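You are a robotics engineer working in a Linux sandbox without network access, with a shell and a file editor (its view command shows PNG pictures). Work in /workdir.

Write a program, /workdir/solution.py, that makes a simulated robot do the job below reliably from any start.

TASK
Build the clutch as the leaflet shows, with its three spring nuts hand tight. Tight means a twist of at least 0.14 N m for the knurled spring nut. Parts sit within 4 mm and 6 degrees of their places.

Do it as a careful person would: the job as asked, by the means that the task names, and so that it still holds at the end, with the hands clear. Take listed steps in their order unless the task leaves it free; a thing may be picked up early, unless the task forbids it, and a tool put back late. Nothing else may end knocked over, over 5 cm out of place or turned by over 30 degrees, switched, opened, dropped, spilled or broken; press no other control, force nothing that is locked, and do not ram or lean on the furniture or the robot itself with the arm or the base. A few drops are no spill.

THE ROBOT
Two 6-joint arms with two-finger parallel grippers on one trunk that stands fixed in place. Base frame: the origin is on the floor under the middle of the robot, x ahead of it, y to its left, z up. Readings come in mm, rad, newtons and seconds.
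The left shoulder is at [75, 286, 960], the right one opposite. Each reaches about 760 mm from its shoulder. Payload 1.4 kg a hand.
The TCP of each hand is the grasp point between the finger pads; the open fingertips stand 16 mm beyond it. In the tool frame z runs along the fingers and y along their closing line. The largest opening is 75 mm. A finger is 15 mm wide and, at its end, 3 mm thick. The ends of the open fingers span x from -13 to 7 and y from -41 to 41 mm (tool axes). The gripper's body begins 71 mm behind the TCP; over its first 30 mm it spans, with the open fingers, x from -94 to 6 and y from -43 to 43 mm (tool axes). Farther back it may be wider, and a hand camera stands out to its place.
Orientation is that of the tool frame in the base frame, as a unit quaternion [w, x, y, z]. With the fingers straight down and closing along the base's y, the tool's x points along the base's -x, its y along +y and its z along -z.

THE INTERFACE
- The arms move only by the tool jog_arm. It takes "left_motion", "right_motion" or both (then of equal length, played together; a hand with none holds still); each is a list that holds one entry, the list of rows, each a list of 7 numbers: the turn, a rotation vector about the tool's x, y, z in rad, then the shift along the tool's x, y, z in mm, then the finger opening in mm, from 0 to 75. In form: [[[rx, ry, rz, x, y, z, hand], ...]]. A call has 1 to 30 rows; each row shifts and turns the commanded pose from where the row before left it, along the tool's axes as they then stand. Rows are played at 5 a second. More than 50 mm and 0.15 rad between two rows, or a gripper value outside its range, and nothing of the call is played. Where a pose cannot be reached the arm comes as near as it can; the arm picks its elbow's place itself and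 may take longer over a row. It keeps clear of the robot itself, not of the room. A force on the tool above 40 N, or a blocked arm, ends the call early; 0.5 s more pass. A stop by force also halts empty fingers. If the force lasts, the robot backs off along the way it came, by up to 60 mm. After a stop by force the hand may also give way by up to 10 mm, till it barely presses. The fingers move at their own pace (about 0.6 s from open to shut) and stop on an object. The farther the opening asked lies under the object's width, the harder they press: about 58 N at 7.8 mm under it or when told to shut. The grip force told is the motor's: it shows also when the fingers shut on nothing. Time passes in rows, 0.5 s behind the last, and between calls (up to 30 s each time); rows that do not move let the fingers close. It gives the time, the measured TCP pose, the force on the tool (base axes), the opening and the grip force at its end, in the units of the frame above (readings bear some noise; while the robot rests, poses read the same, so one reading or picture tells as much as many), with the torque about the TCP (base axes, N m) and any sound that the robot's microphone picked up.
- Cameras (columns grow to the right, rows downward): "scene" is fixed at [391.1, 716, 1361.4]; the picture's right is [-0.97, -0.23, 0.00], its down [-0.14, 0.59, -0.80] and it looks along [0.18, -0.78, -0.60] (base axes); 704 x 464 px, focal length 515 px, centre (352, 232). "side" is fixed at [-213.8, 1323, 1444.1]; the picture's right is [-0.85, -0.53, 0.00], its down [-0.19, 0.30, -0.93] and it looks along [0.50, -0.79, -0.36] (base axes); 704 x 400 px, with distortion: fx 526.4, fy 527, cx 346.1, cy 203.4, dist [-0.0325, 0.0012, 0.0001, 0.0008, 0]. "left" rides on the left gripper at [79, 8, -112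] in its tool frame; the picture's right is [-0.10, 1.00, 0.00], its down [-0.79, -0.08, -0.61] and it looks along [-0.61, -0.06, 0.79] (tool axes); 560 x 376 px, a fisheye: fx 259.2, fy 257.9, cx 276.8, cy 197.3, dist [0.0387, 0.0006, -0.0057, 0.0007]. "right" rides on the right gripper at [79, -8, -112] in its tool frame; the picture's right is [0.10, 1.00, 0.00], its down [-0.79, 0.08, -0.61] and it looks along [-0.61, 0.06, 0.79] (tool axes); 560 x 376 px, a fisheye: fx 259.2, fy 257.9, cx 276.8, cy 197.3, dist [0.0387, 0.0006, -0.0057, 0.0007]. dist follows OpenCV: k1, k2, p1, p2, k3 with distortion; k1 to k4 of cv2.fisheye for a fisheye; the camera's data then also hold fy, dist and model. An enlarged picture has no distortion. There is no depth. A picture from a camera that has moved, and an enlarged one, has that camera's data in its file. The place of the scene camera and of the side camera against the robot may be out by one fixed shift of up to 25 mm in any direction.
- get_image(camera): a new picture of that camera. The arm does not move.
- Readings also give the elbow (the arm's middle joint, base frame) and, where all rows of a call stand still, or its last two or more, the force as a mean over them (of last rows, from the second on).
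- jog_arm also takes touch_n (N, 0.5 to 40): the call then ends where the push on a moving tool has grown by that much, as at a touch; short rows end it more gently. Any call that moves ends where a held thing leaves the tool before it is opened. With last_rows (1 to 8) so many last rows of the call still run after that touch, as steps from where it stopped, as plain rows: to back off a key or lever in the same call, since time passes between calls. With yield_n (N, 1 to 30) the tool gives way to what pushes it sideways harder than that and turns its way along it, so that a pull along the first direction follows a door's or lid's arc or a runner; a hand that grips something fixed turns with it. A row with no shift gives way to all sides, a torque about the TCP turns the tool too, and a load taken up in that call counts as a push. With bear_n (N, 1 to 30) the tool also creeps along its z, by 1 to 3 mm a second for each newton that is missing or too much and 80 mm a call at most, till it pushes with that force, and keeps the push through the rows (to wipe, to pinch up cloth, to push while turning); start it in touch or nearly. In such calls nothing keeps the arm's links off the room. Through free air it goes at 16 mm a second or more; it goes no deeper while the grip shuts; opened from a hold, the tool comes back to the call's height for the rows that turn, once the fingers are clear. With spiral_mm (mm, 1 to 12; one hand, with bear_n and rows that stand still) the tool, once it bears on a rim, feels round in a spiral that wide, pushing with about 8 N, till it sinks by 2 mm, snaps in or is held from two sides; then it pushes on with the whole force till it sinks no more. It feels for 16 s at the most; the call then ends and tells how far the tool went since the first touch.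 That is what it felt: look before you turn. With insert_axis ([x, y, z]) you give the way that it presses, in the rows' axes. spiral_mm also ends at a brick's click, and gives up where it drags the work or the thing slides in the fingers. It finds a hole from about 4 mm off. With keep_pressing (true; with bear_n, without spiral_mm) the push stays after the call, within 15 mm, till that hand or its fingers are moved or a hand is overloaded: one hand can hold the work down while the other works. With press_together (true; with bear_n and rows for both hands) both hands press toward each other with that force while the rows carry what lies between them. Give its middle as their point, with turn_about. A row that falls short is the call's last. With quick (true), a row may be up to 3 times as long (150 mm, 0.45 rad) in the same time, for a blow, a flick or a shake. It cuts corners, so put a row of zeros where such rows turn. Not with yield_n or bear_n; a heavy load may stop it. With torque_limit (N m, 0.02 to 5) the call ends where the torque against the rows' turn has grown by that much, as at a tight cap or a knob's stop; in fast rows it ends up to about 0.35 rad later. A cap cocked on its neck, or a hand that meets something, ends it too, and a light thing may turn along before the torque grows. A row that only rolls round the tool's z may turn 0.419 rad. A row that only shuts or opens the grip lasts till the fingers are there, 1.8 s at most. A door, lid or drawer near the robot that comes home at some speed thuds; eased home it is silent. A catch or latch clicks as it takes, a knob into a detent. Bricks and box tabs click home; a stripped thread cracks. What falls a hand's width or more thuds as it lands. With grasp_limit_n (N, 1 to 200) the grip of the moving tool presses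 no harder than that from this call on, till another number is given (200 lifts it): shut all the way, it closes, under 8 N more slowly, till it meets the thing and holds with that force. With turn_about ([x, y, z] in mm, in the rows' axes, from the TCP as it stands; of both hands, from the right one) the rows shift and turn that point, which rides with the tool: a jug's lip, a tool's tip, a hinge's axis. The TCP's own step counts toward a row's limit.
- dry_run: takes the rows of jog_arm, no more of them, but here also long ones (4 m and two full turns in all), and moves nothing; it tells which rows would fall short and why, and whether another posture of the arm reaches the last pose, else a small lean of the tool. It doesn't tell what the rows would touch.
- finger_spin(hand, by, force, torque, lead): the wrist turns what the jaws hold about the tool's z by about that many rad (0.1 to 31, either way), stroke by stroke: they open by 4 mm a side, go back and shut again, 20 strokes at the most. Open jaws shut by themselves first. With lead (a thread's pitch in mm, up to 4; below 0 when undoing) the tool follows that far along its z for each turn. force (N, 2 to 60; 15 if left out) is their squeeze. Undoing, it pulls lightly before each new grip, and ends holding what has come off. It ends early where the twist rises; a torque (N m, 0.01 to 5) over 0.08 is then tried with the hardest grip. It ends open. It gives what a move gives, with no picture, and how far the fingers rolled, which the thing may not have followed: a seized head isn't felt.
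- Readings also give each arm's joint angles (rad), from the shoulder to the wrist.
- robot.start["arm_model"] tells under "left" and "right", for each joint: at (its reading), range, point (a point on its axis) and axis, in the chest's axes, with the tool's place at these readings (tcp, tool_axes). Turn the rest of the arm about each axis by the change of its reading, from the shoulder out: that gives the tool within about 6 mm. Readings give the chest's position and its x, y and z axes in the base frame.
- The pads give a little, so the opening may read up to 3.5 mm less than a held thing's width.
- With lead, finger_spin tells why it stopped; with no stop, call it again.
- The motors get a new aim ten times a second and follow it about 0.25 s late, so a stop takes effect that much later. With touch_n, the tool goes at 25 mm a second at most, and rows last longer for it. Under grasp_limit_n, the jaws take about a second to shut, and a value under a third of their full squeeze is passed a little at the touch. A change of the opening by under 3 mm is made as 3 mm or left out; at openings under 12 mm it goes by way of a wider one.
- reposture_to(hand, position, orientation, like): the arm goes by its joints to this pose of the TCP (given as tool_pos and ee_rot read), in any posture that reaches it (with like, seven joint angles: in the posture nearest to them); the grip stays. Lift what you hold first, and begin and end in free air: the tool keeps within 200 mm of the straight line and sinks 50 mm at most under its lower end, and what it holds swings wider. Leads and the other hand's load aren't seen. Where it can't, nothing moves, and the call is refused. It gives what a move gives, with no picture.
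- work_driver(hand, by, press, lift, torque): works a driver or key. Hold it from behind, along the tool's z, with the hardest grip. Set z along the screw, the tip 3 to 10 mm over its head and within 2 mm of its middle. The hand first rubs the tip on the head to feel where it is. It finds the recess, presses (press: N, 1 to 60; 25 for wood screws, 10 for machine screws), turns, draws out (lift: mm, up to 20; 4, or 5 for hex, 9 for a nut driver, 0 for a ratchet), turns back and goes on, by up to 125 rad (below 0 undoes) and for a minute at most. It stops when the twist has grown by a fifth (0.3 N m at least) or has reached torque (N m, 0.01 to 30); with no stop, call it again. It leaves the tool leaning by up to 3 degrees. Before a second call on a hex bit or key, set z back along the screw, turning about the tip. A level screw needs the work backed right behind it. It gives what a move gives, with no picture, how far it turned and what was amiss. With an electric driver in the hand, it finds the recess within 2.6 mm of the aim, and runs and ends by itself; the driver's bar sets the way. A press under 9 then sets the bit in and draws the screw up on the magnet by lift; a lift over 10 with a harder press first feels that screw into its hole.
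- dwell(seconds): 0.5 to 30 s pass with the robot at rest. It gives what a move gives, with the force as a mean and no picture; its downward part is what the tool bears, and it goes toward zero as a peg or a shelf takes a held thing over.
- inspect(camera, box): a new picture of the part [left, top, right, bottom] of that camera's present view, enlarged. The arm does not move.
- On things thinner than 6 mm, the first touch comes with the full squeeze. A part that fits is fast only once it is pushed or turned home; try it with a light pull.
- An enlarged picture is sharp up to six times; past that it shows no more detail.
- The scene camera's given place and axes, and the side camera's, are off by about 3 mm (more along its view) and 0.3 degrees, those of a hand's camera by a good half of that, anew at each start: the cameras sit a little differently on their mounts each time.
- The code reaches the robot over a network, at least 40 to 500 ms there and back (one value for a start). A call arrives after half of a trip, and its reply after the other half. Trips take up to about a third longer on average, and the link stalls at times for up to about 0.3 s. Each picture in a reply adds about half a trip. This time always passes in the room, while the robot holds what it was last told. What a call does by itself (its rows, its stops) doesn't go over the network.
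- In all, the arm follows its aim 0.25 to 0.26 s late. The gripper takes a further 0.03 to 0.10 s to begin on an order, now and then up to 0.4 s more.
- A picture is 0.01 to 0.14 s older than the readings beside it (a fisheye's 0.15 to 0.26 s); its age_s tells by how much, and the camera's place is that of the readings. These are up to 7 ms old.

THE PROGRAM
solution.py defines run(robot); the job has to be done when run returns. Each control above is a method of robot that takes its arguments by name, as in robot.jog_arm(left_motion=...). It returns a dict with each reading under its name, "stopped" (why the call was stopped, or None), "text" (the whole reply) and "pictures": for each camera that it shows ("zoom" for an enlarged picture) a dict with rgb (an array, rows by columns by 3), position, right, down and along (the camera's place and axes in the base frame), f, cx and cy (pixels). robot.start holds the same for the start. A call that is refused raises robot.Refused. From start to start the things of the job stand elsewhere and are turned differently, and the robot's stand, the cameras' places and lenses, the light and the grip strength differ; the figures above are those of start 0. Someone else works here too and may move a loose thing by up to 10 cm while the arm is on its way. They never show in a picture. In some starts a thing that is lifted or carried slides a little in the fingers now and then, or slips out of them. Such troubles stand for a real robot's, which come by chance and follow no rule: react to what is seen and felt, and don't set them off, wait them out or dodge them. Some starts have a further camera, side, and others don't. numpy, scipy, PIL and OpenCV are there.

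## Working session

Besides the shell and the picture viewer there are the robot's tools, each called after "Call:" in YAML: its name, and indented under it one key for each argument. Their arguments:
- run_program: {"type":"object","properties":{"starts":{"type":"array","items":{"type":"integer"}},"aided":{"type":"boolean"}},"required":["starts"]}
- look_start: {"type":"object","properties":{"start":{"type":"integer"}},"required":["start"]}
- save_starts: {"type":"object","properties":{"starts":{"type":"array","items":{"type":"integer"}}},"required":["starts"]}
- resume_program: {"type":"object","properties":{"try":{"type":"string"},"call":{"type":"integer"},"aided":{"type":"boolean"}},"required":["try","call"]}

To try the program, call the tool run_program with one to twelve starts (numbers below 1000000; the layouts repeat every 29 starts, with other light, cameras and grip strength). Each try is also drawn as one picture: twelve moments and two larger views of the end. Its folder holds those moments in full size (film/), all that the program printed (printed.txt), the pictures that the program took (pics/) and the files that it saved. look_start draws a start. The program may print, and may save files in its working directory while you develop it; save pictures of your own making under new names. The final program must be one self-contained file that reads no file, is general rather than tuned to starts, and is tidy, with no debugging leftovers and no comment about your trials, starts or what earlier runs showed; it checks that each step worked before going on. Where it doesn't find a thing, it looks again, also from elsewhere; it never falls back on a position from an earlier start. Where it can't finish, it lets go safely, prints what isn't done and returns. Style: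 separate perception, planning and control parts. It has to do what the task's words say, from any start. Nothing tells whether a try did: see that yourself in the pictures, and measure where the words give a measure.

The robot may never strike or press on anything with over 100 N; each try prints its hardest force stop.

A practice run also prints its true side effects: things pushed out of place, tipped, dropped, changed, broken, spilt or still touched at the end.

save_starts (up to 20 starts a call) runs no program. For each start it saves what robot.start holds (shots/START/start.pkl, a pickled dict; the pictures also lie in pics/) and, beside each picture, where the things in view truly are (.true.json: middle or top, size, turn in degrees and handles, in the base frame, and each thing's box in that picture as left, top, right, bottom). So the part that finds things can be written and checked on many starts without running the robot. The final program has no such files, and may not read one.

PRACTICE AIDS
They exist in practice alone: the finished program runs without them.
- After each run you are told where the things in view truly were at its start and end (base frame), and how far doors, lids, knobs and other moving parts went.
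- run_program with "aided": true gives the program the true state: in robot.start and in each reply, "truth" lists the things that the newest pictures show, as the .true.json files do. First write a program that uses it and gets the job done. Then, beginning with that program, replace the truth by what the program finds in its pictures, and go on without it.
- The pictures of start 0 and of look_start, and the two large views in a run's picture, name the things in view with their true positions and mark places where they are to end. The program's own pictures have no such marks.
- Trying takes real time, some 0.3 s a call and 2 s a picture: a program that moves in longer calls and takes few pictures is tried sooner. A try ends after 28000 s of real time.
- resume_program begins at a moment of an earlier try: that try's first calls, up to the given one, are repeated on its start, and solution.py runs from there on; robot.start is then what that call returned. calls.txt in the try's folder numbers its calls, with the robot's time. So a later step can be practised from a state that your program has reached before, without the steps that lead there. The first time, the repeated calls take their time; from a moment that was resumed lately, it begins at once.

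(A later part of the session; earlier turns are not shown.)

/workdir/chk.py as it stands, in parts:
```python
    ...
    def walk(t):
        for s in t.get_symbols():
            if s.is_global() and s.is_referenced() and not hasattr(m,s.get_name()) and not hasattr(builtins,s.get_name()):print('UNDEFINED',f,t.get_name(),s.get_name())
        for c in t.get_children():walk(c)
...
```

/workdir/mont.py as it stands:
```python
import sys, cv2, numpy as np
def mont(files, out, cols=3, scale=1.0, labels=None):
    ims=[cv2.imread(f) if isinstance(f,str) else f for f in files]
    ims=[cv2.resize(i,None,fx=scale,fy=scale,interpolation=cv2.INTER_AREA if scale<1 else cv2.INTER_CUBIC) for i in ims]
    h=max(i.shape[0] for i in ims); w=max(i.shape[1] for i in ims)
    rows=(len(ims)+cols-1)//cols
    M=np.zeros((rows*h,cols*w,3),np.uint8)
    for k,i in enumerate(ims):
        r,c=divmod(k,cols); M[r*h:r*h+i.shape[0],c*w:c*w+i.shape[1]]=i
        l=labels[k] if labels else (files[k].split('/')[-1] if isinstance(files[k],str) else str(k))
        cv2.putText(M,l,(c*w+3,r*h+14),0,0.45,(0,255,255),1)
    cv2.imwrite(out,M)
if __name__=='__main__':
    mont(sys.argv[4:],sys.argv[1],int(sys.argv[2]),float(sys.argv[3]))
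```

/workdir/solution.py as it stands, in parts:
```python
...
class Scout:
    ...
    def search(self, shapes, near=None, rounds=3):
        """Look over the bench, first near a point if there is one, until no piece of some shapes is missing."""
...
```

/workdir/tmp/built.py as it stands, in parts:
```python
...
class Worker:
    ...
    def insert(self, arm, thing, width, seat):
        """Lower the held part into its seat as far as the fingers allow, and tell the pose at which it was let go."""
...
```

View /workdir/runs/039_start5818/film.png

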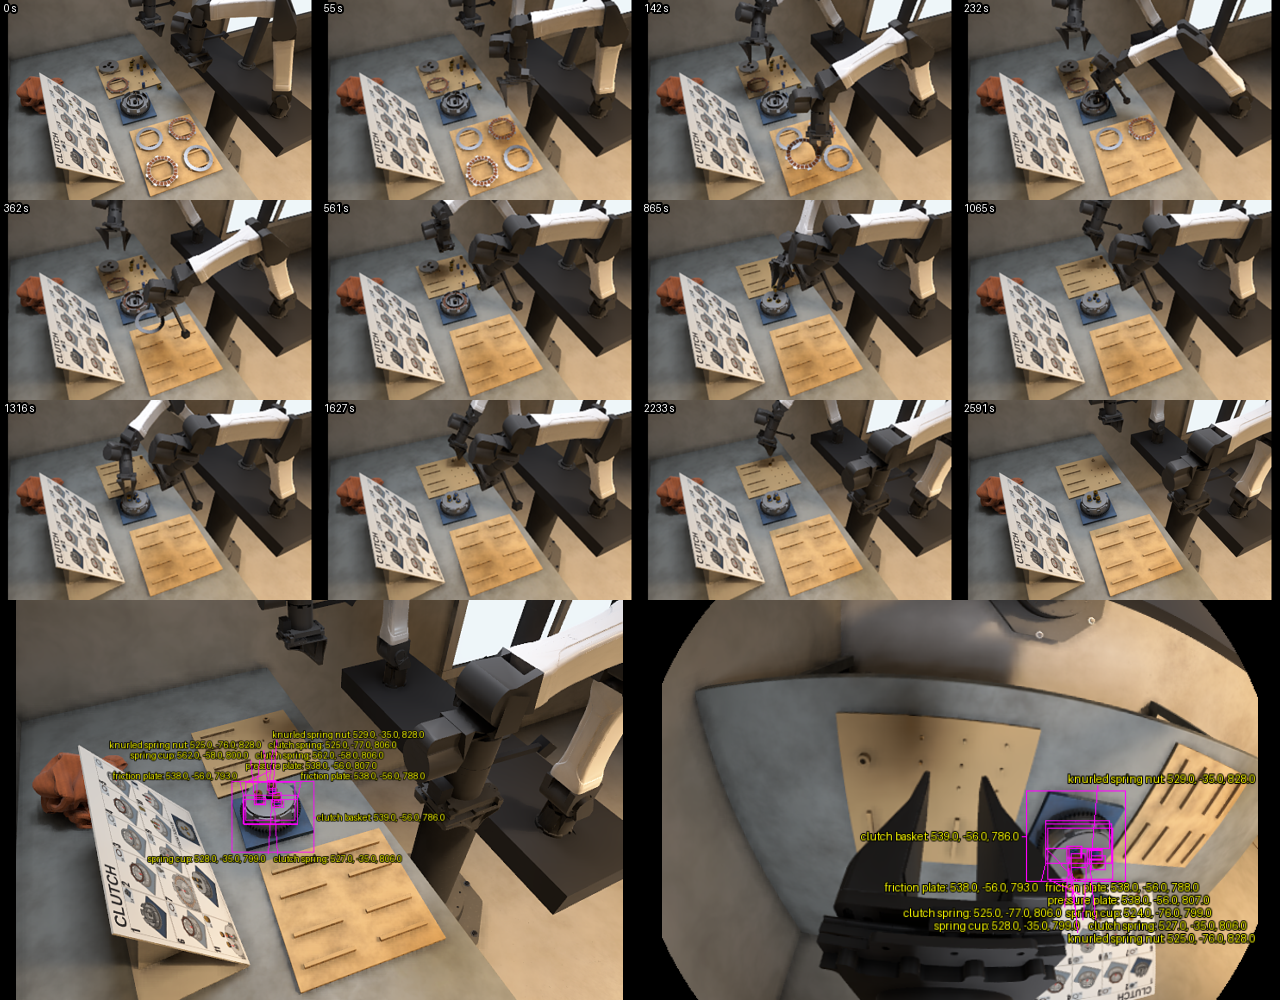

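```bash
cd /workdir && cat > tmp/endpics.py <<'EOF'
import sys,glob,os,re,cv2
sys.path.insert(0,'/workdir')
from mont import mont
run=sys.argv[1]; back=int(sys.argv[2]) if len(sys.argv)>2 else 1
files=[];labels=[]
for d in sorted(glob.glob(f'/workdir/runs/{run}_start*')):
    ps=sorted(glob.glob(d+'/pics/*_zoom.png'),key=lambda p:int(os.path.basename(p).split('_')[0]))
    im=cv2.imread(ps[-back]); im=cv2.resize(im,(400,int(400*im.shape[0]/im.shape[1])),interpolation=cv2.INTER_AREA)
    files.append(im); labels.append(d.split('start')[1]+' '+os.path.basename(ps[-back]))
mont(files,'/workdir/tmp/m.png',4,1.0,labels)
EOF
python3 tmp/endpics.py 039 1
```

```text
(no output)
```

View /workdir/tmp/m.png

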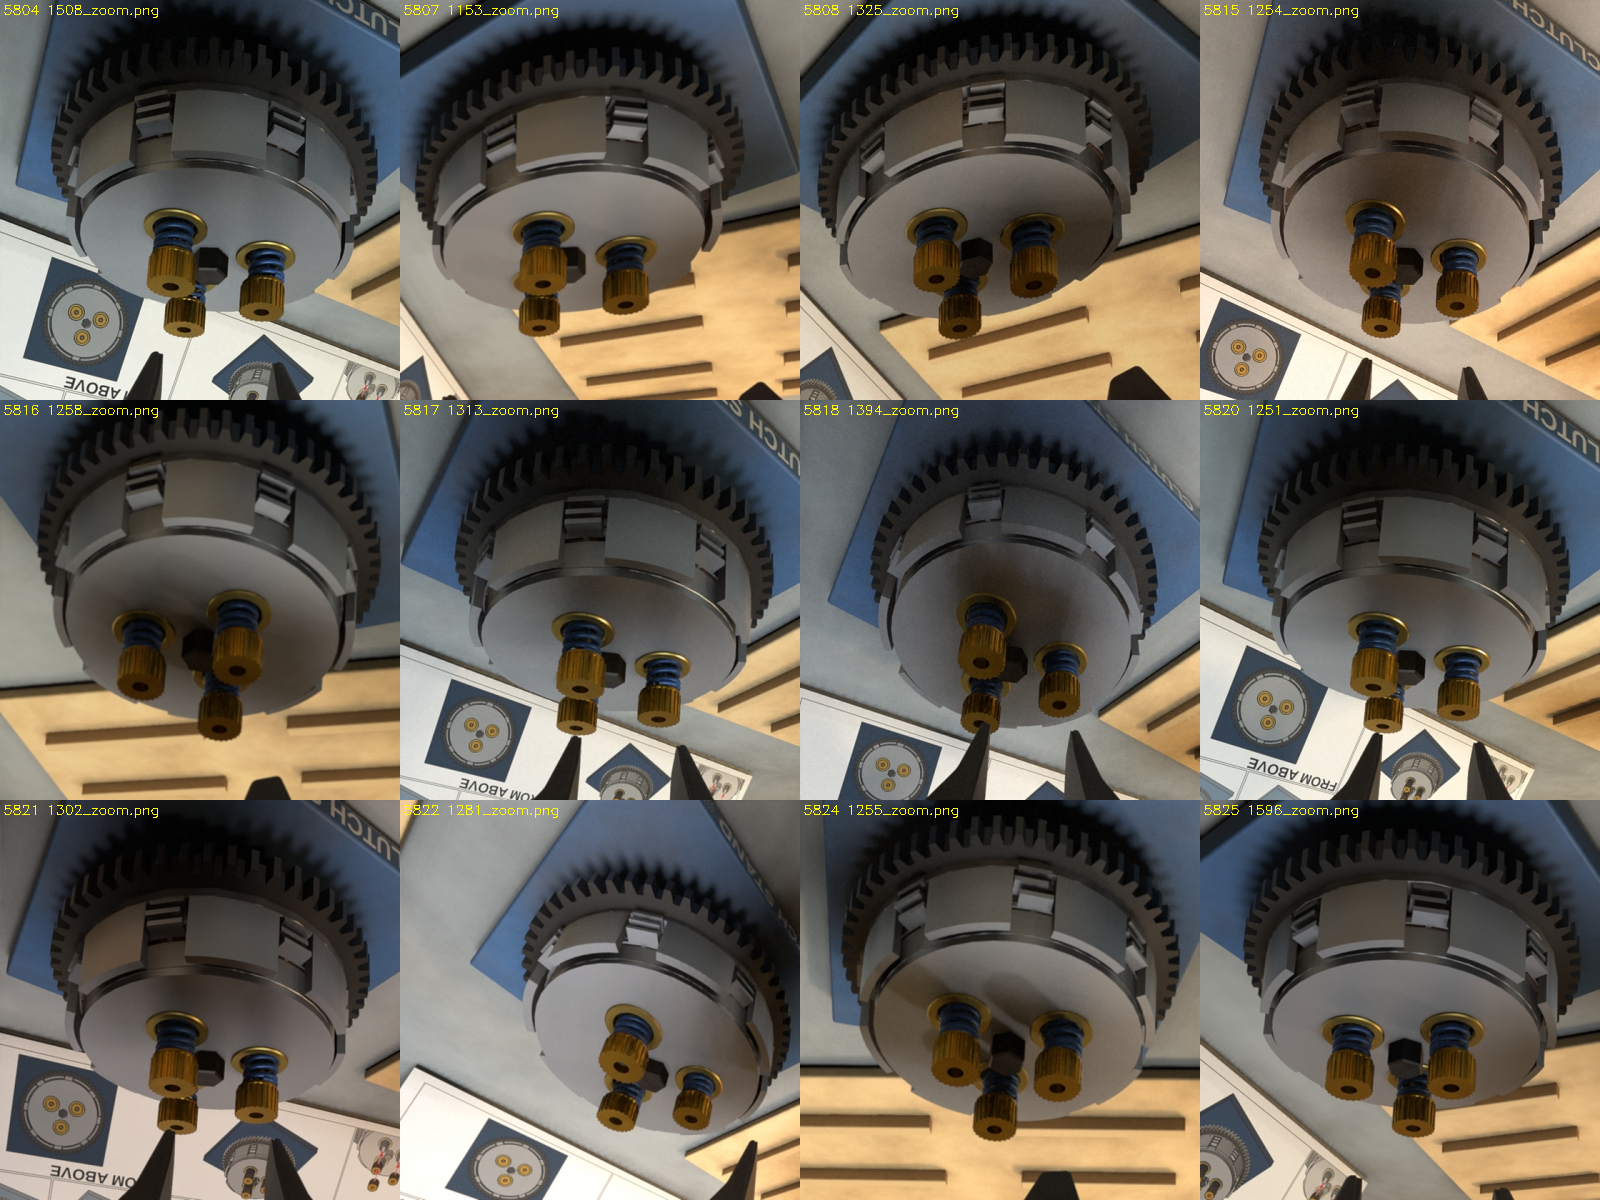

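```bash
cd /workdir && python3 - <<'EOF'
import ast,tokenize,io,re
src=open('solution.py').read()
t=ast.parse(src)
docs=[]
for n in ast.walk(t):
    if isinstance(n,(ast.FunctionDef,ast.ClassDef,ast.Module)):
        d=ast.get_docstring(n)
        if d: docs.append((getattr(n,'lineno',0),d))
com=[(k.start[0],k.string) for k in tokenize.generate_tokens(io.StringIO(src).readline) if k.type==tokenize.COMMENT]
pat=re.compile(r'\b(run|runs|trial|trials|earlier|start|starts|practice|debug|todo|test|tests|seen in|found that|sim|simulat\w*|truth|aided|layout\w*)\b',re.I)
for l,s in sorted(docs+com):
    if pat.search(s): print(l,s[:200].replace('\n',' '))
print(len(docs),len(com))
print([ (l,s) for l,s in com if not s.startswith('# ===')][:200].__len__())
for l,s in com:
    if not s.startswith('# ==='): print(l,s[:130])
EOF
grep -n "print(" solution.py; python3 -m pyflakes solution.py 2>&1 | head
```

```text
309 A test for points within (or outside) evenly spaced radial strips.
407 A round part from its outline (r, z), which runs from the underside outward, up and inward again.
1952 The arm, its grip at the start of a clockwise stroke and the angle of the stroke that turns a nut best.
2768 Bring open fingers around a nut on its stud, at the start of a stroke; tell the arm, the grip and the stroke.
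2913 Run a nut down its stud and tighten it, until it is both tight and seen to be down.
188 35
13
18 # GEOMETRY: poses are 4 x 4 matrices, lengths are mm, angles are rad unless named deg
123 # PART MODELS: edges to look for and solids that hide them; z is up from the underside
540 # A piece has two cross sections: z, x from and to, y from and to (for a finger: beyond its inner face).
615 # PERCEPTION 1: cameras, and fitting a model's edges to a picture
895 # ARM MODEL: kinematics, and a filter that learns how the readings err
1169 # PERCEPTION 2: what is where on the bench
1597 # PLANNING 1: where to look from
1654 # PLANNING 2: how to hold a part, and how to get it from where it is to where it goes
1970 # CONTROL 1: moving an arm by true poses, and taking pictures
2282 # CONTROL 2: going to look
2575 # CONTROL 3: picking, placing and turning
2579 # For each part: the height of the opening that it goes into, and how well (mm, degrees) it is lined up there.
2844 # THE JOB
2922:                print(f"Trying again, as {trouble}.")
2930:                print(f"A nut is down and tight at {twist:.2f} N m.")
2964:            print(f"Trying again, as {trouble}.")
3008:                print(f"The {arm.name} hand was not parked: {trouble}")
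3018:        print(f"Not done, as {trouble}. Not fitted:", ", ".join(f"{count} x {name}" for name, count in left.items()))
python3.13: No module named pyflakes
```

```bash
cd /workdir && cat src/j_job.py
```

```text
from i_work import *


# ======================================================================================
# THE JOB
# ======================================================================================
class Hopeless(Exception):
    """The job cannot be finished."""


MISHAPS = (Trouble, ArithmeticError, LookupError, RuntimeError, ValueError, cv2.error)


class Job:
    def __init__(self, robot):
        self.rig = Rig(robot)
        self.world = World(self.rig.estimator)
        self.scout = Scout(self.rig, self.world)
        self.planner = Planner(self.rig.arms.values(), self.world)
        self.worker = Worker(self.rig, self.world, self.scout, self.planner)
        self.lost = None

    def choose(self, shape):
        """The loose part to move next: the handiest one of a shape, or what is in its way."""
        world, lost, self.lost = self.world, self.lost, None
        if lost:
            self.scout.search(*lost)
        if all(thing.shape is not shape for thing in world.loose):
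            self.scout.search([shape])

        def rank(thing):
            in_place = world.rest_height(thing) == RAIL_Z if shape in PLATES else world.rest_height(thing) is None
            return not world.on_clutch(thing), thing.failures // 2, in_place, thing.failures, -thing.middle[1]
        things = sorted((thing for thing in world.loose if thing.shape is shape), key=rank)
        if not things:
            raise Hopeless(f"no {shape.name} was found")
        free = [thing for thing in things if not world.lying_on(thing)]
        strays = [thing for thing in world.loose if world.on_clutch(thing) and thing.shape is not shape]
        return (strays or free or world.lying_on(things[0]))[0]

    @staticmethod
    def guesses(shape, seat, release):
        """Poses that a part may have after it was let go: in its seat, stuck at the entry, or jammed askew."""
        home = frame(seat[:3, 3], rot_z(yaw_of(release)))
        rise = ENTRIES[shape][0] - seat[2, 3]
        poses = [home, shifted(home, rise * UP)]
        if shape in PLATES:
            poses += [turned(shifted(home, rise / 2 * UP), rise / 115 * heading(a)) for a in np.arange(6) * np.pi / 3]
        if shape is PRESSURE:
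            poses += shape.lookalikes(home)
        if shape is CUP:
            poses += [turned(shifted(home, (rise - 2.0) * UP), rad(15) * heading(a)) for a in np.arange(6) * np.pi / 3]
            poses += [frame(release[:3, 3])]
        if shape is SPRING:
            poses += [home @ frame(R=rot_z(a)) for a in rad([120, -120])]
        return poses

    def confirm(self, arm, thing, seat, release, slipped):
        """The pose in the basket of a part that has left the hand there; it must be in its seat.

        An empty seat looks much like its part, so a part that slipped from the hand has to show more plainly."""
        world, shape = self.world, thing.shape
        world.forget(thing)
        least = 0.6 if slipped and shape is not SPRING else 0.48
        pose = self.scout.find_seated(arm, shape, self.guesses(shape, seat, release), least)
        tell("seated", world, thing, world.basket @ seat)  # DEV
        if at_home(shape, pose, seat):
            return pose
        if pose is None:
            raise Lost(f"the {shape.name} is not in its seat", world.basket[:3, 3])
        thing.pose = world.basket @ pose
        world.loose.append(thing)
        raise Trouble(f"the {shape.name} has not gone home")

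    def screw_down(self, nut, pose):
        """Run a nut down its stud and tighten it, until it is both tight and seen to be down."""
        seat = frame([*pose[:2, 3], NUT_SEAT])
        for _ in range(6):
            nut.pose = self.world.basket @ frame([*seat[:2, 3], pose[2, 3]])
            try:
                arm, tool, stroke = self.worker.run_down(nut)
                twist = self.worker.tighten(arm, tool, nut.pose[:3, 3], stroke)
            except MISHAPS as trouble:
                log("TROUBLE", trouble, "" if isinstance(trouble, Trouble) else "CRASH " + traceback.format_exc())  # DEV
                print(f"Trying again, as {trouble}.")
                arm, twist = self.scout.nearest_arm(nut.middle), 0.0
            self.worker.withdraw()
            self.world.forget(nut)
            pose = self.scout.find_seated(arm, NUT, [shifted(seat, h * UP) for h in (0, 3, 6)])
            log("TIGHT", twist > TIGHT_TWIST, twist)  # DEV
            if pose is None:
                raise Lost("a nut has come off its stud", nut.middle)
            if twist > TIGHT_TWIST and abs(pose[2, 3] - NUT_SEAT) < 1.2:
                print(f"A nut is down and tight at {twist:.2f} N m.")
                return seat
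        raise Hopeless("a nut does not go down its stud")

    def move_part(self, thing, seat):
        """Move a part once: into its seat, to where it can be gripped better, or (without a seat) out of the way."""
        world, shape = self.world, thing.shape
        self.scout.study(thing)
        move, rest = self.planner.next_move(thing, seat)
        if move is None:
            thing.cramped = True
            raise Trouble(f"the {shape.name} cannot be gripped")
        log("MOVE", shape.name, fpose(thing.pose), move.arm.name, "cost", move.cost, "pitch %.0f" % deg(np.arccos(-move.pick.tool[2, 2])), "rest", rest is not None and fpose(rest))  # DEV
        try:
            self.worker.pick(move, thing)
        except Trouble:
            thing.failed_picks.append(move.pick.tool)
            raise
        if rest is not None:
            return self.worker.put_down(move.arm, thing, move.grip.width, rest)
        try:
            release, slipped = self.worker.insert(move.arm, thing, move.grip.width, seat), False
        except Lost:
            release, slipped = inv(world.basket) @ world.part, True
            if norm((release - seat)[:2, 3]) > 12:
                raise
            self.worker.withdraw()
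        pose = self.confirm(move.arm, thing, seat, release, slipped)
        if shape is NUT:
            seat = pose = self.screw_down(thing, frame([*seat[:2, 3], pose[2, 3]]))
        world.built.append((shape, frame([*pose[:2, 3], seat[2, 3]], rot_z(yaw_of(pose)))))

    def recover(self, thing, trouble):
        """Free the hands after a step went wrong, and note where to look for a part that was lost."""
        for _ in range(3):
            log("TROUBLE", trouble, "" if isinstance(trouble, Trouble) else "CRASH " + "".join(traceback.format_exception(trouble)))  # DEV
            print(f"Trying again, as {trouble}.")
            if isinstance(trouble, Lost):
                self.world.forget(thing)
                self.lost = [thing.shape], trouble.place
            try:
                for arm in self.rig.arms.values():
                    if arm.load:
                        self.worker.unload(arm, thing)
                return self.worker.withdraw()
            except MISHAPS as further:
                trouble = further
        raise Hopeless(str(trouble))

    def fit_next(self):
        """Fit the next part of the leaflet, in as many moves and tries as it takes."""
        count, troubled = len(self.world.built), False
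        for _ in range(16):
            thing = None
            try:
                if troubled:
                    self.scout.check_basket()
                thing, troubled = self.choose(LEAFLET[count]), False
                self.move_part(thing, self.planner.seat(thing.shape) if thing.shape is LEAFLET[count] else None)
            except MISHAPS as trouble:
                troubled = True
                if thing:
                    thing.failures += 1
                self.recover(thing, trouble)
            if len(self.world.built) > count:
                return
        raise Hopeless(f"the {LEAFLET[count].name} could not be fitted")

    def assemble(self):
        while len(self.world.built) < len(LEAFLET):
            checkpoint(self, len(self.world.built))  # DEV
            self.fit_next()

    def clear_hands(self):
        """Set down whatever is still held, and take both hands away from the work."""
        for arm in self.rig.arms.values():
            try:
                if arm.load:
                    self.worker.abandon(arm)
                arm.park()
            except MISHAPS as trouble:
                print(f"The {arm.name} hand was not parked: {trouble}")


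def run(robot):
    job = Job(robot)
    try:
        job.scout.survey()
        log("SURVEYED", "missing", [s.name for s in job.world.missing(KINDS)])  # DEV
        job.assemble()
    except (Hopeless, *MISHAPS) as trouble:
        log("GAVE UP", trouble, "" if isinstance(trouble, (Trouble, Hopeless)) else "CRASH " + traceback.format_exc())  # DEV
        left = collections.Counter(shape.name for shape in LEAFLET[len(job.world.built):])
        print(f"Not done, as {trouble}. Not fitted:", ", ".join(f"{count} x {name}" for name, count in left.items()))
    job.clear_hands()
```

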